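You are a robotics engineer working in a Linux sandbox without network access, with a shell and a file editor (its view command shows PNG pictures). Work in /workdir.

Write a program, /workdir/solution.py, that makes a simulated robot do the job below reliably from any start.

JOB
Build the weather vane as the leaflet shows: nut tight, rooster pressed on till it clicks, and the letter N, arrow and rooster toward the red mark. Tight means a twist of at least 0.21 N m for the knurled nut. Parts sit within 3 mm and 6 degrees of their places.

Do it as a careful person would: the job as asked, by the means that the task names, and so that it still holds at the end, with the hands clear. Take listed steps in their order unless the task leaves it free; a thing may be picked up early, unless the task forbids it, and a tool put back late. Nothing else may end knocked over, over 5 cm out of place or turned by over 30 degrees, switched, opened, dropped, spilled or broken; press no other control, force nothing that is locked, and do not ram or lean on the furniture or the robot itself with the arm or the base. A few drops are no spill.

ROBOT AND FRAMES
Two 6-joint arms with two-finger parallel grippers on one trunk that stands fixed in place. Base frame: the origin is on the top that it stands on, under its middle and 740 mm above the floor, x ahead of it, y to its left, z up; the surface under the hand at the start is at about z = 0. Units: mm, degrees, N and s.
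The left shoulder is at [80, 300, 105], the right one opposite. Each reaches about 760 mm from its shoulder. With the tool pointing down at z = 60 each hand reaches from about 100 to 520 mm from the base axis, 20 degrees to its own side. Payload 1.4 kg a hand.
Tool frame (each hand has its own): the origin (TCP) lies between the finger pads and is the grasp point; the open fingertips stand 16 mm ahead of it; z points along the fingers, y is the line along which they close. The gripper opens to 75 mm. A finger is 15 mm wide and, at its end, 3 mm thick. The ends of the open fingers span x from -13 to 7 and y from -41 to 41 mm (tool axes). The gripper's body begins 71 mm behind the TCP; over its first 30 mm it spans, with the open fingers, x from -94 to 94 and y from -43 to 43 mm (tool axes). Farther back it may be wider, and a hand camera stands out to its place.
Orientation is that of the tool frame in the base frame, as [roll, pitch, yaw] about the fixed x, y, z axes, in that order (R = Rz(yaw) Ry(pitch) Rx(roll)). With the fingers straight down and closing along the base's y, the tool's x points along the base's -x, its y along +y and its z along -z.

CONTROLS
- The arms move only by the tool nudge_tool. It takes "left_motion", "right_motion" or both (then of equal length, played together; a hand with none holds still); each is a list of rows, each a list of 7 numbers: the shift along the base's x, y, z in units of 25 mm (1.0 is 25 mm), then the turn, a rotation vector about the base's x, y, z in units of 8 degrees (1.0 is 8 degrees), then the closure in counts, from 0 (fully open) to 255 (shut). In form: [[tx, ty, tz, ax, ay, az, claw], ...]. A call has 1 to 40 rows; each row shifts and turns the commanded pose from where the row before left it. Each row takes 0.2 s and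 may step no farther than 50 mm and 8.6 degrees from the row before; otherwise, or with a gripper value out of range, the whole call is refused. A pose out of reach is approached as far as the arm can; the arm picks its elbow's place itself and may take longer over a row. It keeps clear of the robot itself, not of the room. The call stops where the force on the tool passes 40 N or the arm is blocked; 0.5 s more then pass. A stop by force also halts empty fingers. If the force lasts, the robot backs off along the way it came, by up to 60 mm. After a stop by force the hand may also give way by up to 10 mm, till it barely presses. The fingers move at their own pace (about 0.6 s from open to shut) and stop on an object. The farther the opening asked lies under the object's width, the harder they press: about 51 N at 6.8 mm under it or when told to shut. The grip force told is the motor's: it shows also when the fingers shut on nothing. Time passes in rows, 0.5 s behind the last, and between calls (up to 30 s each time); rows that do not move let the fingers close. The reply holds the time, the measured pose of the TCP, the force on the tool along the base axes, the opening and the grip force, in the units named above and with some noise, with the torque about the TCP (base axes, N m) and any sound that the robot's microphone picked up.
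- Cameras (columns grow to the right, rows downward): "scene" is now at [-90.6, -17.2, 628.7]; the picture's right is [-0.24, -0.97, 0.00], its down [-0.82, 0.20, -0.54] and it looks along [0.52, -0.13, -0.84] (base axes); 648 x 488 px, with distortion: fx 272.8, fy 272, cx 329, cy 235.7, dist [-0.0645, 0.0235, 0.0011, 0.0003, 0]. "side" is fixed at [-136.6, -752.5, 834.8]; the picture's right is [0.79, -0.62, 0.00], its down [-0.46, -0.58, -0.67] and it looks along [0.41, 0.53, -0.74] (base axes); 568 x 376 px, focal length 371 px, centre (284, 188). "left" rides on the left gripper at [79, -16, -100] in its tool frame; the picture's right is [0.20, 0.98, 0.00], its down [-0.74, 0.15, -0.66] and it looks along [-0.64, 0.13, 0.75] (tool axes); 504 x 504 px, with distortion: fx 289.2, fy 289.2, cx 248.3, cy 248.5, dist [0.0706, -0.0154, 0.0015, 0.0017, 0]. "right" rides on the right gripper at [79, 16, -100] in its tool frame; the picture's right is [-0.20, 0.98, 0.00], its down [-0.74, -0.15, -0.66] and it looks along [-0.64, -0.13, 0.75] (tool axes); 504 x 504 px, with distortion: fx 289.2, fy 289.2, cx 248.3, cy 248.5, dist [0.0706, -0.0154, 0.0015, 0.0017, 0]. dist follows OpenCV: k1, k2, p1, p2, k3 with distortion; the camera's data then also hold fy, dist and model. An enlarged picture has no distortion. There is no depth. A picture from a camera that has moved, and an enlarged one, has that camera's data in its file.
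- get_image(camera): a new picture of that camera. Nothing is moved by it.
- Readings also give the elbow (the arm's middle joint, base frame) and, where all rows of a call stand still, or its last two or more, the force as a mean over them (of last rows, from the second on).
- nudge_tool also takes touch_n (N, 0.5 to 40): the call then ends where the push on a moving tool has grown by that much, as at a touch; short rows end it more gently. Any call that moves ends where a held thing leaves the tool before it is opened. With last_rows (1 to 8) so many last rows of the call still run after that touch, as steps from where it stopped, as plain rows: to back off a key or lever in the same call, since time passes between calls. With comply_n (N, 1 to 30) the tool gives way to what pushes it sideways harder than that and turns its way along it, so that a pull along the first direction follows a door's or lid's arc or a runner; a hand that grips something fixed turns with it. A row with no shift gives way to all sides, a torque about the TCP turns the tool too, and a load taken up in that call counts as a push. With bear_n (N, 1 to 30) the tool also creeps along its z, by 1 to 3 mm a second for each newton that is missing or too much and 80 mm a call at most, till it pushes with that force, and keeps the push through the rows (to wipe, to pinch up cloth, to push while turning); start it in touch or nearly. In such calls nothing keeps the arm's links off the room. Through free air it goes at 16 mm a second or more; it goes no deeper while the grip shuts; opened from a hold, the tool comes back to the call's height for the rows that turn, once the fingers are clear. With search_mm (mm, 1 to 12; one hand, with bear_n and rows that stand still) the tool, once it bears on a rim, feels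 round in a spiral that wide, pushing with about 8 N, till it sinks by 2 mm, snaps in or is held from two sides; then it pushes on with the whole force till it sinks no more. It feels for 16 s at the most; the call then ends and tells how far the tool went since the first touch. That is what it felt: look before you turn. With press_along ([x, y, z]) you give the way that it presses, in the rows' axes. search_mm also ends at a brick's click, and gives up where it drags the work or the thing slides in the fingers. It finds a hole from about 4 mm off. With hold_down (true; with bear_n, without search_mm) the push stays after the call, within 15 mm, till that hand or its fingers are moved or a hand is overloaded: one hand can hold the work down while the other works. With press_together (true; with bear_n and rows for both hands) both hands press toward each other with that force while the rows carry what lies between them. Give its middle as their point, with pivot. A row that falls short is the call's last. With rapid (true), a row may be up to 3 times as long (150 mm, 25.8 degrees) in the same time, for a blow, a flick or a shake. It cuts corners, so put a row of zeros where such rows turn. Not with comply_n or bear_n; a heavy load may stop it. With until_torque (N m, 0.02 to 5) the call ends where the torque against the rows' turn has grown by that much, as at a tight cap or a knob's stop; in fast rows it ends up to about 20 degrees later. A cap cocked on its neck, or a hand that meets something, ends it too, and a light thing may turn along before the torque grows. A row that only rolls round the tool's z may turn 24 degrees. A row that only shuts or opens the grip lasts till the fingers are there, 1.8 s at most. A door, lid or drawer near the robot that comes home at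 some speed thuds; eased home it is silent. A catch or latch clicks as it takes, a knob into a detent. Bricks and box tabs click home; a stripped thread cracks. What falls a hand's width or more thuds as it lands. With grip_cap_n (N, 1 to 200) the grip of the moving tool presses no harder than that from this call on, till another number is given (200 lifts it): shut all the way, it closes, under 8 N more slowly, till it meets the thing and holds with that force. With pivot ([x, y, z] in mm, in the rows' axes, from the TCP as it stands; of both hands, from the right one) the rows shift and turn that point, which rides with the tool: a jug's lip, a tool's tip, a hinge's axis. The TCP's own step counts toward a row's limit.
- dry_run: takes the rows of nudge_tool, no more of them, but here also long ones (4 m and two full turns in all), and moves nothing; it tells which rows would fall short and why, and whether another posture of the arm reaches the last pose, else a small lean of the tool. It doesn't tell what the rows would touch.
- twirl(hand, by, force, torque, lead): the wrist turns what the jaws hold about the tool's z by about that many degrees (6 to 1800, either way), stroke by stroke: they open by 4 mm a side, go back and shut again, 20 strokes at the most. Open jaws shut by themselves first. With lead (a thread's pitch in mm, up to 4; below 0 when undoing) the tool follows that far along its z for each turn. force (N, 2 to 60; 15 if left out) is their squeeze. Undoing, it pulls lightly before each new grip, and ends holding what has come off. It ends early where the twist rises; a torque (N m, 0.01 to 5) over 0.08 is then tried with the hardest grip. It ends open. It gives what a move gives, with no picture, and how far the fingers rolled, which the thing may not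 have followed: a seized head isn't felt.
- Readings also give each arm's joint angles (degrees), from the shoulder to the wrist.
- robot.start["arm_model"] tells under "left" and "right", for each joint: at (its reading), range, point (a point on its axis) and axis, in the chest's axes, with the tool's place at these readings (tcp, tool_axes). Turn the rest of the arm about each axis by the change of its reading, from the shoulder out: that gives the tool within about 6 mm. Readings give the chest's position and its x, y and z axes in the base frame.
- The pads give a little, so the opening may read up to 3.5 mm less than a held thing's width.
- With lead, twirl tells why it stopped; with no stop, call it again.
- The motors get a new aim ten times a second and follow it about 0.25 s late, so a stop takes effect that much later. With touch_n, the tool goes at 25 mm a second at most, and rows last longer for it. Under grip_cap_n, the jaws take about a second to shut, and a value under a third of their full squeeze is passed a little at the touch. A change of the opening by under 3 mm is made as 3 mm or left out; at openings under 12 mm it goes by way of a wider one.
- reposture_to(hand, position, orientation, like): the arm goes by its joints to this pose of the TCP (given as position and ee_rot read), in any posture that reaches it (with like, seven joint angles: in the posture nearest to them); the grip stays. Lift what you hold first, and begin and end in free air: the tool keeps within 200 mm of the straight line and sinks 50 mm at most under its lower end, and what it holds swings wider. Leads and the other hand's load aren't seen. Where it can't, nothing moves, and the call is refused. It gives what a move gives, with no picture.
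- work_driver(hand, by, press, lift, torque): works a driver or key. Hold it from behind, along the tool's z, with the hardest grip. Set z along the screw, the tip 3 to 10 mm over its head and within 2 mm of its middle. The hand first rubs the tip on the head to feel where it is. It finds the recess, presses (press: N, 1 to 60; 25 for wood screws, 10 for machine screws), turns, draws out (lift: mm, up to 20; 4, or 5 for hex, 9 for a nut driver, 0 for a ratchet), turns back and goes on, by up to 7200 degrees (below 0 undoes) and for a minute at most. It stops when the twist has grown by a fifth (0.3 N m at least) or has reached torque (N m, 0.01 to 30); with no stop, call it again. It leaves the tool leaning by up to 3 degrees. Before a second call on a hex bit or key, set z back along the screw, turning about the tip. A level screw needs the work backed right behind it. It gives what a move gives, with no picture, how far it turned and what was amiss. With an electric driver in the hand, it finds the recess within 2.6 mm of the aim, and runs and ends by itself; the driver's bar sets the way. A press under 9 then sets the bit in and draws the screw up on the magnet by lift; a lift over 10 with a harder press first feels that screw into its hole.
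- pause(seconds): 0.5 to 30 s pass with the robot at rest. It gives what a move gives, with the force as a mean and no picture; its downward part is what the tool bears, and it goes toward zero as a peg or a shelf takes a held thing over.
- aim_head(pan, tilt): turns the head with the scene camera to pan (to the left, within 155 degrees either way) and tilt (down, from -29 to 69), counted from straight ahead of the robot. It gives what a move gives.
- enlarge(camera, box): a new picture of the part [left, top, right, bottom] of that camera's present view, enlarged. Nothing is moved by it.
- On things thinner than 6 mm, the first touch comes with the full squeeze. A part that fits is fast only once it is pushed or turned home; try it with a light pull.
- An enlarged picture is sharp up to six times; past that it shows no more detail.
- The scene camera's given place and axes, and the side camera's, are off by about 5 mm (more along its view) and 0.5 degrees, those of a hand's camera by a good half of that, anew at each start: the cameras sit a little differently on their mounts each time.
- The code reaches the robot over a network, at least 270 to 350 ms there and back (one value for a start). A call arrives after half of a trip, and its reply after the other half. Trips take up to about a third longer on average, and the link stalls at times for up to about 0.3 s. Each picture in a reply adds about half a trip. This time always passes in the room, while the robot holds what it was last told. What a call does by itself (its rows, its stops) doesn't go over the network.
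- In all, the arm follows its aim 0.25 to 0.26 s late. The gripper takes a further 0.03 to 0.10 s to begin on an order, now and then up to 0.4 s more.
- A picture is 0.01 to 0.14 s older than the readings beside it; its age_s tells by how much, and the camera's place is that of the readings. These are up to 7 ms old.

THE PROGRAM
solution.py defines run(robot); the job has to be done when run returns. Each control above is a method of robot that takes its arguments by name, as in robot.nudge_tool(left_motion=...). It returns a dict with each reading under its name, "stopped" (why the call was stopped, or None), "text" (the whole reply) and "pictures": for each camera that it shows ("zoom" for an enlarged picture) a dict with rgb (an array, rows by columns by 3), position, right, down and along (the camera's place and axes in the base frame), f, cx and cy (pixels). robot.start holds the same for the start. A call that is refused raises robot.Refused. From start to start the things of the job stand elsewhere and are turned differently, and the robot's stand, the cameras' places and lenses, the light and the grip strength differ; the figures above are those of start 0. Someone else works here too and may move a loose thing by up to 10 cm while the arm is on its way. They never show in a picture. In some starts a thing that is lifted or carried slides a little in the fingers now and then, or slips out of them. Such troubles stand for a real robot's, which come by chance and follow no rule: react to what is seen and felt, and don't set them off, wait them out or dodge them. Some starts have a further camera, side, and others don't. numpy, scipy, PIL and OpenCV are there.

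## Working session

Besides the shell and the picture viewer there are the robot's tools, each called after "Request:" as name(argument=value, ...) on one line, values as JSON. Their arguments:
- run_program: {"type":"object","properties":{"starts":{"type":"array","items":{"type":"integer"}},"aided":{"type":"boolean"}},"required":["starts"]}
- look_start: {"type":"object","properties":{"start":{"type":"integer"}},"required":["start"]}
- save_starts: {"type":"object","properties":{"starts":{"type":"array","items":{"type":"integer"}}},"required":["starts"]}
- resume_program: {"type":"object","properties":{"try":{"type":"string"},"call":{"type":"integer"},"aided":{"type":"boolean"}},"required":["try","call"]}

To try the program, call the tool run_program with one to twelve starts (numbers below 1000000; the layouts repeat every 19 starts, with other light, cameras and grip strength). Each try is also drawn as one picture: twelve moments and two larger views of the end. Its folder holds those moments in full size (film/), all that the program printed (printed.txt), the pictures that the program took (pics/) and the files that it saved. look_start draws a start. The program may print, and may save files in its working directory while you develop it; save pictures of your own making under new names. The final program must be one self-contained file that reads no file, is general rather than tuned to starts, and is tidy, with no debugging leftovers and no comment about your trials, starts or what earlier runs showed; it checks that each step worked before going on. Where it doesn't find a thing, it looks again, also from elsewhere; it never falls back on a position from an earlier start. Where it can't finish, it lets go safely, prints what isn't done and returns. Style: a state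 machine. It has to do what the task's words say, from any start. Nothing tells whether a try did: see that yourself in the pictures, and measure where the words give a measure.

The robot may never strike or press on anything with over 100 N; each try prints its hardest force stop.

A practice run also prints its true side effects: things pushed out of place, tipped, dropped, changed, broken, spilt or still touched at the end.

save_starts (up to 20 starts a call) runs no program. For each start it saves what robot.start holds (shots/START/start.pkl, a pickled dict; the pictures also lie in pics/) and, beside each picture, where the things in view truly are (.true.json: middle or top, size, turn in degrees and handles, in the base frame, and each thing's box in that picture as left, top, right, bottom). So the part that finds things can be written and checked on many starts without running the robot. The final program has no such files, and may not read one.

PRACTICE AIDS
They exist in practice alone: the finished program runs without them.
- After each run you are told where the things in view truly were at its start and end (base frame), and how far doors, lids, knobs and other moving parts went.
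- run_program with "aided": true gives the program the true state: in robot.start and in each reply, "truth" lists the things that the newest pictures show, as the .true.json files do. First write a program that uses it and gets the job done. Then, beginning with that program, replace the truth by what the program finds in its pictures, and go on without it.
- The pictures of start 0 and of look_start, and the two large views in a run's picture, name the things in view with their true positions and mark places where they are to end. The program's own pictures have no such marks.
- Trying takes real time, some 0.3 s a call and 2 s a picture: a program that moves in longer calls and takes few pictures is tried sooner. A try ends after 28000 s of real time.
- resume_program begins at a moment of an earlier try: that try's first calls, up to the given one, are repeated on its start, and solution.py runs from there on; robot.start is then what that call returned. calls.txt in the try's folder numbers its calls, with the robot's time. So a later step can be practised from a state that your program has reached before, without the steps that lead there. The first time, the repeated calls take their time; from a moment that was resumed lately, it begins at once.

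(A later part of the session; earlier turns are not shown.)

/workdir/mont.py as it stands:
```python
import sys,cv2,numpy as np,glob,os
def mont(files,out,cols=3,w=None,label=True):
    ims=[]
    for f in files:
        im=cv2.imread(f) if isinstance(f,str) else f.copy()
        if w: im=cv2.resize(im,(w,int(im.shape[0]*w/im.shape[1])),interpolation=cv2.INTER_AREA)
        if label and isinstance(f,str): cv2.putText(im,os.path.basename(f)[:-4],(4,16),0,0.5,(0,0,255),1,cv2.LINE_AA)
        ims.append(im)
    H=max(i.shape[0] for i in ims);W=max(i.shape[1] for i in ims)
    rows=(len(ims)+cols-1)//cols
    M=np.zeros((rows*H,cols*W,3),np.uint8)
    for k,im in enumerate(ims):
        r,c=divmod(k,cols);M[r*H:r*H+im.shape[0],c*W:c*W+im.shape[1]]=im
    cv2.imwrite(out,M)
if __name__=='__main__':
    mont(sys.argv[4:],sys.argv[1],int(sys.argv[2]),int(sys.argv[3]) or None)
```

```bash
cd /workdir && python3 mont.py v/b.png 3 420 runs/026_start5/ov/0007.jpg runs/026_start5/ov/0029.jpg runs/026_start5/ov/0045.jpg runs/026_start15/ov/0108.jpg runs/026_start15/ov/0110.jpg runs/026_start15/ov/0122.jpg
```

```text
(no output)
```

View /workdir/v/b.png

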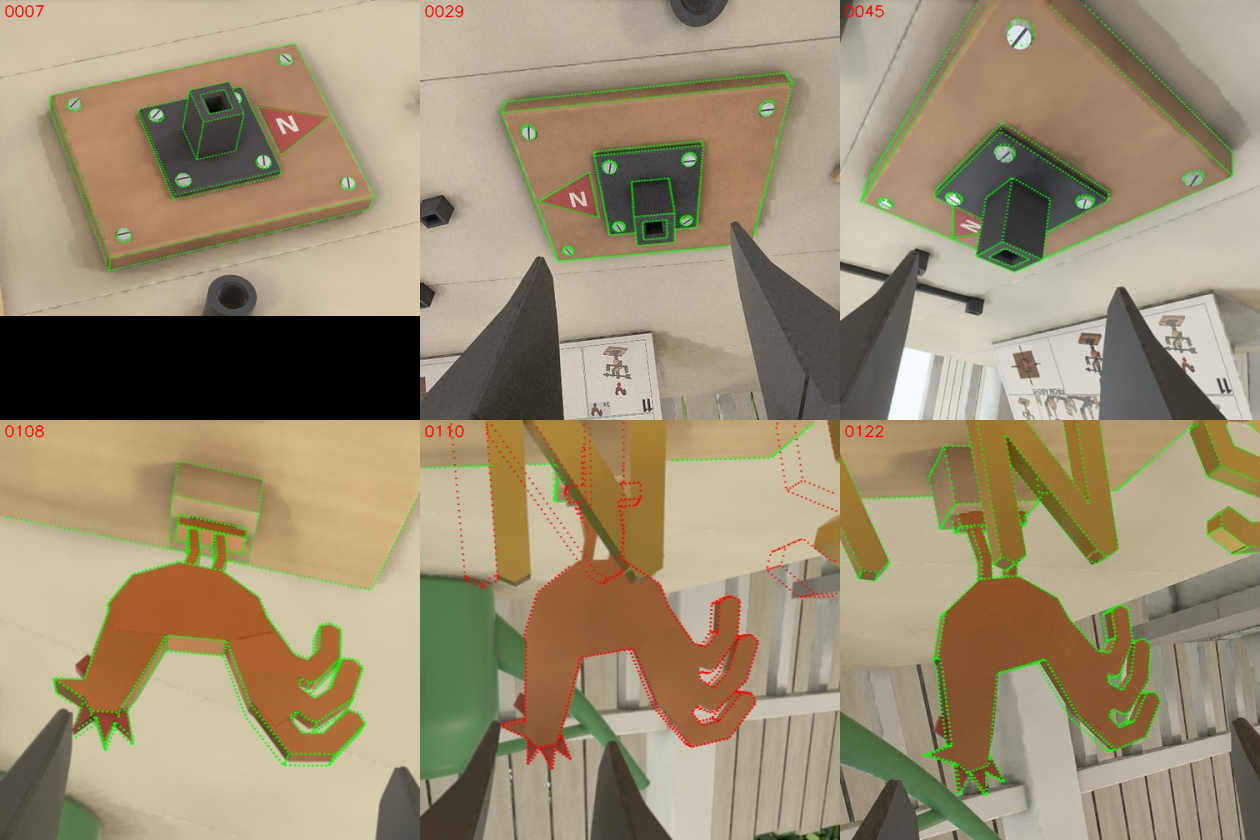

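```bash
cd /workdir && ls && wc -l src/*.py && ls runs | tail -20
```

```text
dev
kl.sh
last.sh
mont.py
pics
runs
shots
solution.py
src
src_bak1
start0
v
    18 src/s00_head.py
   166 src/s10_geom.py
   218 src/s20_shape.py
   125 src/s25_parts.py
   221 src/s30_vision.py
   121 src/s32_detect.py
   219 src/s35_belief.py
   148 src/s40_plan.py
   191 src/s50_rig.py
   364 src/s55_grips.py
   126 src/s58_search.py
   101 src/s59_hunt.py
   185 src/s60_skills.py
   203 src/s65_turn.py
   221 src/s70_job.py
  2627 total
015_start9
016_start9
017_start9
018_start9
019_start9
020_start19
020_start20
020_start21
020_start22
021_start4
021_start9
022_start4
023_start4
023_start9
024_start4
024_start9
025_start15
025_start5
026_start15
026_start5
```

```bash
cd /workdir && cat src/s00_head.py src/s10_geom.py src/s20_shape.py src/s25_parts.py
```

```text
"""Builds the weather vane of the leaflet with two arms."""
import copy
import functools
import itertools

import cv2
import numpy as np
from scipy.spatial.transform import Rotation

DEG = np.pi / 180
UP = np.array([0.0, 0.0, 1.0])
HANDS = ("right", "left")


class Trouble(Exception):
    """A step did not work out."""


# ---------------------------------------------------------------- poses

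def _turn(angle, i, j):
    """Rotation matrices that turn axis i toward axis j; angle (degrees) may be an array."""
    angle = np.asarray(angle, float) * DEG
    m = np.zeros(angle.shape + (3, 3))
    m[..., 3 - i - j, 3 - i - j] = 1
    m[..., i, i] = m[..., j, j] = np.cos(angle)
    m[..., j, i] = np.sin(angle)
    m[..., i, j] = -m[..., j, i]
    return m


def rx(angle):
    return _turn(angle, 1, 2)


def ry(angle):
    return _turn(angle, 2, 0)


def rz(angle):
    return _turn(angle, 0, 1)


def pose(rot=np.eye(3), at=(0, 0, 0)):
    m = np.eye(4)
    m[:3, :3], m[:3, 3] = rot, at
    return m


def spin(angle):
    return pose(rz(angle))


def shift(x=0.0, y=0.0, z=0.0):
    return pose(at=(x, y, z))


def about(frame, angles, tool):
    """A tool's poses as it turns, with a frame, about that frame's upright axis."""
    return np.array([frame @ spin(angle) for angle in angles]) @ tool


def inverse(m):
    return pose(m[:3, :3].T, -m[:3, :3].T @ m[:3, 3])


def carry(m, points):
    return np.asarray(points, float) @ m[:3, :3].T + m[:3, 3]


def to_rotvec(rot):
    return Rotation.from_matrix(rot).as_rotvec() / DEG


def from_rotvec(vector):
    return cv2.Rodrigues(np.asarray(vector, float) * DEG)[0]


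def twist(six):
    """The pose made of a shift (mm) and a rotation vector (degrees)."""
    return pose(from_rotvec(six[3:]), six[:3])


def moved(m, six):
    """Pose m shifted along, and turned on the spot about, the outer frame's axes."""
    return pose(from_rotvec(six[3:]) @ m[:3, :3], m[:3, 3] + six[:3])


def difference(a, b):
    """The six numbers for which moved(b, six) is a."""
    return np.r_[a[:3, 3] - b[:3, 3], to_rotvec(a[:3, :3] @ b[:3, :3].T)]


def norm(v):
    return np.linalg.norm(v, axis=-1)


def unit(v):
    v = np.asarray(v, float)
    return v / np.maximum(norm(v), 1e-9)[..., None]


def dot(a, b):
    return (a * b).sum(-1)


def wrap(angle, period=360):
    return (angle + period / 2) % period - period / 2


def heading(m):
    return np.arctan2(m[1, 0], m[0, 0]) / DEG


def lean(m):
    return np.arccos(np.clip(m[2, 2], -1, 1)) / DEG


# ---------------------------------------------------------------- arm kinematics

FINGERS_DOWN = np.diag([-1.0, 1.0, -1.0])
SIDE = {"right": 1, "left": -1}
SHOULDER = {hand: np.array([60.0, -300.0 * side, 105.0]) for hand, side in SIDE.items()}
UPPER_ARM = np.array([0.0, 0.0, 264.0])
FOREARM = np.array([-60.0, 0.0, 245.0])
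WRIST = np.array([0.0, 0.0, -73.9])
HAND = np.array([44.0, 0.0, 166.3])
STIFFNESS = np.array([500, 500, 500, 10, 10, 10])  # N m to the radian
LIMITS = {hand: np.array([sorted((-148 * side, 173 * side)), (-88, 118), (2, 175), (-88, 88), (-88, 88), (-118, 118)], float)
          for hand, side in SIDE.items()}


def tool_pose(at, yaw=0.0, tilt=0.0):
    """Fingers down, closing level; a positive tilt swings the fingertips toward yaw and lowers the camera."""
    return pose(rz(yaw) @ ry(-tilt) @ FINGERS_DOWN, at)


def links(hand, q):
    """Origin and axes of upper arm, forearm, wrist and tool; q may hold many sets of joint angles."""
    q = np.asarray(q, float)
    base = rz(q[..., 0])
    upper = base @ ry(q[..., 1])
    fore = upper @ ry(q[..., 2])
    wrist = fore @ ry(q[..., 3] - 180)
    tool = wrist @ rx(q[..., 4]) @ rz(q[..., 5]) @ FINGERS_DOWN
    shoulder = SHOULDER[hand] + 20 * base[..., 0]
    elbow = shoulder + upper @ UPPER_ARM
    joint = elbow + fore @ FOREARM
    return (shoulder, upper), (elbow, fore), (joint, wrist), (joint + wrist @ WRIST + tool @ HAND, tool)


def forward(hand, q):
    at, rot = links(hand, q)[3]
    return pose(rot, at)


def backward(hand, m):
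    """Joint angles that put the tool at pose m (or at many poses); where the arm is too short it is fully stretched."""
    joint = m[..., :3, 3] - m[..., :3, :3] @ HAND - SHOULDER[hand]
    swing = np.arctan2(joint[..., 1], joint[..., 0]) / DEG
    rot = rz(-swing) @ m[..., :3, :3] @ FINGERS_DOWN
    pitch = np.arctan2(rot[..., 0, 2], rot[..., 2, 2]) / DEG
    wrist = ry(pitch) @ WRIST
    out, up = norm(joint[..., :2]) - 20 - wrist[..., 0], joint[..., 2] - wrist[..., 2]
    a, b = norm(UPPER_ARM), norm(FOREARM)
    bend = np.arccos(np.clip((out * out + up * up - a * a - b * b) / (2 * a * b), -1, 1))
    shoulder = (np.arctan2(out, up) - np.arctan2(b * np.sin(bend), a + b * np.cos(bend))) / DEG
    elbow = (bend - np.arctan2(FOREARM[0], FOREARM[2])) / DEG
    return np.stack([swing, shoulder, elbow, pitch + 180 - shoulder - elbow, np.arcsin(np.clip(-rot[..., 1, 2], -1, 1)) / DEG,
                     np.arctan2(rot[..., 1, 0], rot[..., 1, 1]) / DEG], -1)


def give(hand, q, point):
    """Degrees by which the joints' aims must lead for each newton pressed down at a point (given in the tool's frame)."""
    at, rot = links(hand, q[..., None, :] + np.r_[np.zeros((1, 6)), 0.01 * np.eye(6)])[3]
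    height = at[..., 2] + dot(rot[..., 2, :], point[..., None, :])
    return (height[..., :1] - height[..., 1:]) / 0.01 / 1000 / DEG ** 2 / STIFFNESS


def joint_room(hand, q):
    """Degrees left to the nearest joint limit; the elbow also keeps away from full stretch."""
    return np.minimum(np.minimum(q - LIMITS[hand][:, 0], LIMITS[hand][:, 1] - q).min(-1), q[..., 2] - 28)


# ---------------------------------------------------------------- shapes

BLACK, COPPER, BRASS, STEEL, WOOD, RED, GREEN, TABLE = range(8)
UPRIGHT = pose(rx(90))  # an outline drawn in x and y stands up in x and z


def rectangle(length, width, x=0.0, y=0.0):
    return np.array([(-1, -1), (1, -1), (1, 1), (-1, 1)]) * (length / 2, width / 2) + (x, y)


def triangulate(outline):
    """Ear clipping of an anticlockwise outline, as index triples."""
    def area(a, b, c):
        return (b[0] - a[0]) * (c[1] - a[1]) - (b[1] - a[1]) * (c[0] - a[0])

    left, found = list(range(len(outline))), []
    while len(left) > 2:
        for k in range(len(left)):
            ear = left[k - 2], left[k - 1], left[k]
            a, b, c = outline[list(ear)]
            if area(a, b, c) > 0 and not any(min(area(a, b, p), area(b, c, p), area(c, a, p)) > 0
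                                             for p in outline[[i for i in left if i not in ear]]):
                break
        found.append(ear)
        left.remove(ear[1])
    return found


class Solid:
    """An obstacle: a box, or (with two sizes) a cylinder, about the origin of a frame."""

    def __init__(self, frame, *size):
        self.frame, self.half = frame, np.array(size, float) / 2

    def at(self, frame):
        return Solid(frame @ self.frame, *(2 * self.half))

    def distance(self, points):
        local = (points - self.frame[:3, 3]) @ self.frame[:3, :3]
        if len(self.half) == 2:
            local = np.stack([norm(local[..., :2]), local[..., 2]], -1)
        beyond = np.abs(local) - self.half
        return norm(np.maximum(beyond, 0)) + np.minimum(beyond.max(-1), 0)


def block(length, width, low, high, x=0.0, y=0.0):
    return Solid(shift(x, y, (low + high) / 2), length, width, high - low)


def post(diameter, low, high, x=0.0, y=0.0):
    return Solid(shift(x, y, (low + high) / 2), diameter, high - low)


class Shape:
    """A thing's edges, to be matched in pictures, its faces, which hide edges, and solids that enclose it."""

    def __init__(self, step=1.5, round=False):
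        self.step, self.round = step, round
        self.sharp = np.zeros((0, 13))   # point, tangent, both faces' normals, colour
        self.smooth = np.zeros((0, 10))  # point on an axis, axis, radius, normal (radial, axial), colour
        self.faces = np.zeros((0, 3, 3))
        self.sphere = None
        self.solids = []

    def _sharp(self, frame, colour, points, *directions):
        rot = frame[:3, :3].T
        columns = [carry(frame, points)] + [np.broadcast_to(d, points.shape) @ rot for d in directions]
        self.sharp = np.vstack([self.sharp, np.c_[np.hstack(columns), np.full(len(points), colour)]])

    def _fractions(self, length):
        count = max(1, int(round(length / self.step)))
        return ((np.arange(count) + 0.5) / count)[:, None]

    def edge(self, a, b, one, other, colour, frame=np.eye(4)):
        a, b = np.asarray(a, float), np.asarray(b, float)
        self._sharp(frame, colour, a + (b - a) * self._fractions(norm(b - a)), unit(b - a), one, other)
        return self

    def mark(self, outline, z, colour, frame=np.eye(4)):
        """An outline on a face: paint, or the rim of a hole."""
        for a, b in zip(outline, np.roll(outline, -1, 0)):
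            self.edge((*a, z), (*b, z), UP, UP, colour, frame)
        return self

    def loft(self, sections, colour, frame=np.eye(4)):
        """A body through level sections, each an (outline, z), listed from below; the outlines run anticlockwise."""
        rings = np.array([np.c_[outline, np.full(len(outline), z)] for outline, z in sections], float)
        ahead = np.roll(rings, -1, 1)
        walls = unit(np.cross(ahead[1:] - rings[:-1], rings[1:] - ahead[:-1]))
        ends = np.tile(UP, (1, rings.shape[1], 1))
        normals = np.concatenate([-ends, walls, ends])
        for k, n in np.ndindex(rings.shape[:2]):
            if normals[k, n] @ normals[k + 1, n] < 0.85:
                self.edge(rings[k, n], ahead[k, n], normals[k, n], normals[k + 1, n], colour, frame)
            if k and normals[k, n] @ normals[k, n - 1] < 0.85:
                self.edge(rings[k - 1, n], rings[k, n], normals[k, n], normals[k, n - 1], colour, frame)
        low, high = rings.min((0, 1)), rings.max((0, 1))
        self.solids.append(Solid(frame @ shift(*(low + high) / 2), *(high - low)))
        ears = np.array(triangulate(rings[0, :, :2]))
        faces = [np.stack(corners, 2).reshape(-1, 3, 3) for corners in
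                 ((rings[:-1], ahead[:-1], ahead[1:]), (rings[:-1], ahead[1:], rings[1:]))]
        self.faces = np.vstack([self.faces, carry(frame, np.vstack(faces + [rings[-1][ears], rings[0][ears[:, ::-1]]]))])
        return self

    def prism(self, outline, low, high, colour, frame=np.eye(4)):
        outline = np.asarray(outline, float)
        if cv2.contourArea(outline.astype(np.float32), True) < 0:
            outline = outline[::-1]
        return self.loft([(outline, low), (outline, high)], colour, frame)

    def box(self, length, width, low, high, colour, x=0.0, y=0.0, frame=np.eye(4)):
        return self.prism(rectangle(length, width, x, y), low, high, colour, frame)

    def ring(self, radius, z, colour, frame=np.eye(4), one=(0, 1), other=(0, 1)):
        """A circular edge between two faces with the given (radial, axial) normals."""
        out = rz(360 * self._fractions(2 * np.pi * radius)[:, 0])[..., 0]
        self._sharp(frame, colour, out * radius + z * UP, np.cross(UP, out),
                    out * one[0] + UP * one[1], out * other[0] + UP * other[1])
        return self

    def bore(self, radius, height, colour):
        return self.ring(radius, 0, colour, one=(0, -1), other=(0, -1)).ring(radius, height, colour)

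    def lathe(self, profile, colour, frame=np.eye(4), hides=True):
        """A turned body; profile lists (radius, z) from below."""
        profile = np.array([(0, profile[0][1]), *profile, (0, profile[-1][1])], float)
        normals = unit(np.diff(profile, axis=0)[:, ::-1] * (1, -1))
        for k in range(1, len(profile) - 1):
            if normals[k - 1] @ normals[k] < 0.85 and profile[k, 0] > 1:
                self.ring(*profile[k], colour, frame, normals[k - 1], normals[k])
        for a, b, normal in zip(profile, profile[1:], normals):
            if normal[0] > 0.05:
                r, z = (a + (b - a) * self._fractions(norm(b - a))).T
                rest = np.tile([*normal, colour], (len(r), 1))
                rows = np.c_[carry(frame, z[:, None] * UP), np.tile(frame[:3, 2], (len(r), 1)), r, rest]
                self.smooth = np.vstack([self.smooth, rows])
        return self._turned_faces(profile, frame) if hides else self

    def _turned_faces(self, profile, frame):
        self.solids.append(post(2 * profile[:, 0].max(), profile[0, 1], profile[-1, 1]).at(frame))
        spokes = rz(np.linspace(0, 360, 13))[..., 0]
        grid = spokes * profile[:, None, :1] + UP * profile[:, None, 1:]
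        a, b, c, d = grid[:-1, :-1], grid[:-1, 1:], grid[1:, 1:], grid[1:, :-1]
        faces = np.vstack([np.stack(corners, 2).reshape(-1, 3, 3) for corners in ((a, b, c), (a, c, d))])
        self.faces = np.vstack([self.faces, carry(frame, faces)])
        return self

    def ball(self, radius, height, colour):
        """A sphere with flat top and bottom."""
        self.sphere = radius, height / 2, colour
        angles = np.linspace(-1, 1, 6) * np.arcsin(height / 2 / radius)
        normals = np.c_[np.cos(angles), np.sin(angles)]
        profile = normals * radius + (0, height / 2)
        self.ring(*profile[0], colour, one=normals[0], other=(0, -1)).ring(*profile[-1], colour, one=normals[-1])
        return self._turned_faces(np.vstack([(0, 0), profile, (0, height)]), np.eye(4))

    def add(self, other, frame):
        self._sharp(frame, other.sharp[:, 12], *(other.sharp[:, k:k + 3] for k in (0, 3, 6, 9)))
        smooth = np.c_[carry(frame, other.smooth[:, :3]), other.smooth[:, 3:6] @ frame[:3, :3].T, other.smooth[:, 6:]]
        self.smooth = np.vstack([self.smooth, smooth])
        self.faces = np.vstack([self.faces, carry(frame, other.faces)])
        self.solids += [solid.at(frame) for solid in other.solids]
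        return self

    def hull(self, spacing=6):
        """Sparse points that span the shape."""
        points = self.sharp[:, :3]
        if self.sphere:
            points = np.vstack([points, self.faces.reshape(-1, 3)])
        points = np.vstack([points, self.smooth[:, :3]])
        return points[np.unique(np.round(points / spacing), axis=0, return_index=True)[1]]

    def outline_from(self, eye):
        """Edge points that face the eye, the normals of their planes of sight, colours, and which lie on the outline."""
        point, tangent, one, other = (self.sharp[:, k:k + 3] for k in (0, 3, 6, 9))
        sight = unit(eye - point)
        facing = np.c_[dot(one, sight), dot(other, sight)]
        keep = facing.max(1) > 0.02
        normal = unit(np.cross(tangent, sight))
        normal *= np.where(dot(normal, one + other) < 0, -1, 1)[:, None]
        found = [(point[keep], normal[keep], self.sharp[keep, 12], facing.min(1)[keep] <= 0.02)]
        centre, axis = self.smooth[:, :3], self.smooth[:, 3:6]
        radius, radial, axial, colour = self.smooth[:, 6:].T
        height = dot(eye - centre, axis)
        across = eye - centre - height[:, None] * axis
        cosine = (radial * radius - axial * height) / (radial * norm(across) + 1e-9)
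        keep = np.abs(cosine) < 1
        for sign in (1, -1):
            sine = sign * np.sqrt(np.maximum(1 - cosine ** 2, 0))
            out = unit(across) * cosine[:, None] + np.cross(axis, unit(across)) * sine[:, None]
            found.append(((centre + out * radius[:, None])[keep], (out * radial[:, None] + axis * axial[:, None])[keep],
                          colour[keep], np.ones(keep.sum(), bool)))
        if self.sphere:
            radius, middle, colour = self.sphere
            sight, cosine = unit(eye - middle * UP), min(radius / norm(eye - middle * UP), 1)
            circle = rz(360 * self._fractions(2 * np.pi * radius)[:, 0])[..., 0][:, :2] @ np.linalg.svd(sight[None])[2][1:]
            normal = sight * cosine + circle * np.sqrt(1 - cosine ** 2)
            normal = normal[np.abs(normal[:, 2]) * radius < middle]
            found.append((normal * radius + middle * UP, normal, np.full(len(normal), colour), np.ones(len(normal), bool)))
        return [np.concatenate(column) for column in zip(*found)]


def hidden(points, faces, slack=0.8):
    """Which points lie behind a face; both are given in a camera's frame."""
    if not len(points) or not len(faces):
        return np.zeros(len(points), bool)
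    spots = points[:, :2] / points[:, 2:]
    beside = ((faces[..., :2] < spots.min(0) * faces[..., 2:]).all(1) | (faces[..., :2] > spots.max(0) * faces[..., 2:]).all(1))
    faces = faces[~beside.any(1) & (faces[..., 2].min(1) < points[:, 2].max())]
    normals = np.cross(faces[:, 1] - faces[:, 0], faces[:, 2] - faces[:, 0])
    offsets = dot(normals, faces[:, 0])
    faces, normals, offsets = (a[offsets < -1e-6] for a in (faces, normals, offsets))
    inside = points @ normals.T * (1 - slack / norm(points))[:, None] < offsets
    for k in range(3):
        inside &= points @ np.cross(faces[:, k - 1], faces[:, k]).T <= 0
    return inside.any(1)


# ---------------------------------------------------------------- the kit, the room and the hand

def outline(text):
    return np.array(text.split(), float).reshape(-1, 2)


LETTER_OUTLINES = {
    "S": outline("""-14.5 13.7 -14.5 10.3 -7 4.7 8.4 4.5 15.2 11.8 11.8 22.7 -5.8 29.1 -7 32.9 -3.1 36.5 4.1 36.5 10.5 32.4
        13.6 33.6 14.2 36.9 6.6 42.4 -6 42.5 -13.6 35.4 -10.3 24.1 6.7 18.2 8.4 13.7 4.8 10 -4.1 10.1 -11.1 15.1"""),
    "N": outline("-15 5.7 -12 4.3 -9 5.7 -9 30.3 9.6 5.5 12 4.3 15 5.7 15 40.9 12 42.3 9 40.9 9 16.3 -9.6 41.1 -12 42.3 -15 40.9"),
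    "W": outline("""-11.8 4.7 -6.2 4.7 0 21.7 6.2 4.7 11.8 4.7 20.2 40.6 17.5 42.6 14.2 41.9 8.4 17.4 2.8 32.4 -2.8 32.4
        -8.4 17.4 -14.2 41.9 -17.5 42.6 -20.2 40.6"""),
    "E": outline("""-13.2 7.6 -11.7 6.1 13.4 6.1 14.8 9.1 13.4 12.1 -7.2 12.1 -7.2 21.6 9.2 21.6 10.5 24.6 9.2 27.6 -7.2 27.6
        -7.2 37.1 13.4 37.1 14.8 40.1 13.4 43.1 -11.7 43.1 -13.2 41.6""")}
ROOSTER_OUTLINE = outline("""-5.5 23.2 10.1 23 25.2 32.9 31.3 47.7 30.6 50.7 33.4 79.2 42.6 80.8 33 86 29.5 90.2
    21.1 89.2 10.3 56.5 -10 54.2 -19.9 77.9 -33.9 94.2 -49.4 91.6 -59.4 78 -57.4 74.2 -53.3 73.6 -44.9 84.3 -37.8 85.6
    -33.5 80.1 -35.6 77.7 -40.4 80.5 -42.9 80.5 -55.1 68.8 -58.6 54.9 -55.5 52 -51.1 52.7 -46.8 66.2 -41.8 71 -36.2 67.3
    -36.2 64.3 -39.7 65.3 -41.9 64.3 -50.3 52.7 -50.4 39.6 -46.6 37.9 -42.7 39.6 -42.6 50.1 -38.7 55.5 -33.5 54.1
    -23.6 40.9 -19.9 32.4""")
ROOSTER_COMB = outline("18.9 86.7 15.6 96.5 22 91.6 23.6 100.1 27.9 90.8 33.7 97.5 32.7 86.3")
ROOSTER_LEG = outline("-5.5 23.2 -7 15.8 -5.1 4.5 -1.2 4.5 -3 16.1 -1.4 23.2")
RED_MARK = outline("41 20.2 41 -20.2 81.8 0")
SHEET = pose(rx(62))
SLOTS = {"mast": shift(80, 45, 43.3), "rooster": shift(-50, 45, 26), "S": shift(-90, -45, 26), "N": shift(-30, -45, 26),
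         "W": shift(30, -45, 26), "E": shift(90, -45, 26)}


def square(side):
    return rectangle(side, side)


def tenon(shape, length, width, depth, chamfer, colour):
    return shape.loft([(rectangle(length - 2 * chamfer, width - 2 * chamfer), -depth),
                       (rectangle(length, width), chamfer - depth), (rectangle(length, width), 0)], colour)


def base_shape():
    shape = Shape(2).box(169.4, 129.5, 0, 14, WOOD).box(69.6, 69.6, 14, 19, BLACK).box(25.6, 25.6, 19, 55.5, BLACK)
    for x, y in square(2):
        shape.lathe([(4.2, 14), (4.2, 15.4)], STEEL, shift(72.5 * x, 52.3 * y), False)
        shape.lathe([(4.5, 19), (4.5, 20.2)], STEEL, shift(26.2 * x, 26.2 * y), False)
    return shape.mark(square(15.6), 55.5, BLACK).mark(RED_MARK, 14, RED)


def holder_shape():
    shape = Shape(2).box(249.4, 149.8, 0, 8, WOOD)
    for name, slot in SLOTS.items():
        length, width = {"mast": (29, 29), "rooster": (32, 24)}.get(name, (28, 24))
        shape.box(length, width, 8, slot[2, 3], WOOD, *slot[:2, 3])
    return shape.mark(square(14.3), 0, WOOD, SLOTS["mast"])


def mast_shape():
    shape = tenon(Shape(1.5), 11.6, 11.6, 32.2, 2, STEEL).lathe([(14, 0), (14, 5.2)], STEEL)
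    shape.loft([(square(11.5), 5.2), (square(11.5), 126), (square(8.2), 128.3)], STEEL)
    return shape.lathe([(3.75, 128.3), (3.75, 146.6)], STEEL).lathe([(3.05, 146.6), (3.05, 173.7), (1.45, 176)], STEEL)


def cross_shape():
    shape = Shape(1.5).box(24.8, 24.8, 0, 24, BLACK).mark(square(13.3), 24, BLACK)
    for turn in (pose(rz(angle)) for angle in range(0, 360, 90)):
        shape.box(64, 7.7, 0.3, 7.6, BLACK, 44.4, frame=turn).box(17.6, 13.6, 0, 18, BLACK, 85.2, frame=turn)
        shape.mark(rectangle(14.8, 10.8, 85.2), 18, BLACK, turn)
    return shape


def letter_shape(name):
    shape = tenon(Shape(1), 10, 6, 13, 1.2, BRASS).box(29.8, 6.6, 0, 4.9, BRASS)
    return shape.prism(LETTER_OUTLINES[name], -2.95, 2.95, BRASS, UPRIGHT)


def arrow_shape():
    shape = Shape(1.5).lathe([(10.85, 0), (10.85, 31.8)], BLACK).box(21.8, 13.6, 31.8, 46, BLACK)
    for ends in ((-64.8, -10.4), (10.4, 92.6)):
        shape.lathe([(3.8, x) for x in ends], BLACK, pose(ry(90), 24 * UP))
    shape.mark(rectangle(16.5, 8.3), 46, BLACK).prism(outline("92.6 8.2 135.5 24.1 92.6 40"), -3.7, 3.7, BLACK, UPRIGHT)
    tail = outline("-64.8 27.5 -77.8 43 -122 43 -106 24.1 -122 5.2 -77.8 5.2 -64.8 20.7")
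    return shape.prism(tail, -2, 2, BLACK, UPRIGHT)


def rooster_shape():
    shape = tenon(Shape(1.5), 14, 6, 12, 1.2, COPPER).box(25.7, 7.6, 0, 4.8, COPPER)
    shape.prism(ROOSTER_OUTLINE, -3.95, 3.95, COPPER, UPRIGHT).prism(ROOSTER_COMB, -2, 2, RED, UPRIGHT)
    for x in (0, 10):
        shape.prism(ROOSTER_LEG + (x, 0), -3, 3, COPPER, UPRIGHT)
    return shape


def finger_shape(gap):
    """The blades of both fingers, in the tool frame."""
    shape = Shape(1.5)
    for side in (1, -1):
        sections = []
        for z, near, far, back, thick in ((-46, 10.9, -47.5, 4, 26), (-20.2, 8.1, -31.7, 10, 5.7), (15, 4.7, -6.4, 5.9, 2.5)):
            corners = np.array([(far, 0), (near, 0), (back, thick), (far + 1, thick)]) + (0, gap / 2)
            sections.append(((corners * (1, side))[::side], z))
        shape.loft(sections, BLACK)
    shape.sharp = shape.sharp[shape.sharp[:, 2] > -35]
    return shape


def hand_faces(hand, gap):
    """A slightly generous hull of the hand and its camera, which hides things from other cameras."""
    shape = Shape(100).box(108, 92, -105, -66, BLACK, -42).box(72, 72, -215, -105, BLACK, -44)
    shape.box(34, 34, -118, -84, BLACK, 79, 16 * SIDE[hand]).box(80, 22, -140, -112, BLACK, 28, 8 * SIDE[hand])
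    for side in (1, -1):
        shape.loft([(rectangle(108, 28, -42, side * (gap / 2 + 13)), -66), (rectangle(62, 27, -19, side * (gap / 2 + 13)), -45),
                    (rectangle(43, 7, -12, side * (gap / 2 + 3)), -19), (rectangle(15, 4, -1, side * (gap / 2 + 1.6)), 16)], BLACK)
    return shape.faces


ARM_FACES = (Shape(100).box(95, 95, -60, 310, BLACK).faces, Shape(100).box(95, 85, -45, 280, BLACK, -48).faces,
             Shape(100).box(125, 75, -110, 20, BLACK, 30).faces)
SHAPES = {
    "base": base_shape(), "holder": holder_shape(), "mast": mast_shape(), "cross": cross_shape(),
    "sleeve": Shape(1, True).lathe([(14, 0), (14, 25)], BLACK).bore(9.3, 25, BLACK),
    "large ball": Shape(1, True).ball(28, 50.2, COPPER).bore(9.25, 50.2, COPPER),
    "small ball": Shape(1, True).ball(20, 31.8, COPPER).bore(9.15, 31.8, COPPER),
    "nut": Shape(1, True).lathe([(15.35, 0), (15.35, 14)], BRASS).bore(4.2, 14, BRASS),
    "arrow": arrow_shape(), "rooster": rooster_shape(), **{name: letter_shape(name) for name in LETTER_OUTLINES},
    "can": Shape(50).box(250, 160, 0, 205, GREEN, 20).box(270, 40, 0, 305, GREEN, 20).box(220, 50, 20, 305, GREEN, -205),
    "leaflet": Shape(50).box(430, 305, -20, 5, WOOD, 0, 148, SHEET),
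    "stand": Shape(2).box(70, 60, 0, 10, WOOD).lathe([(3, 10), (3, 32)], STEEL)}
```

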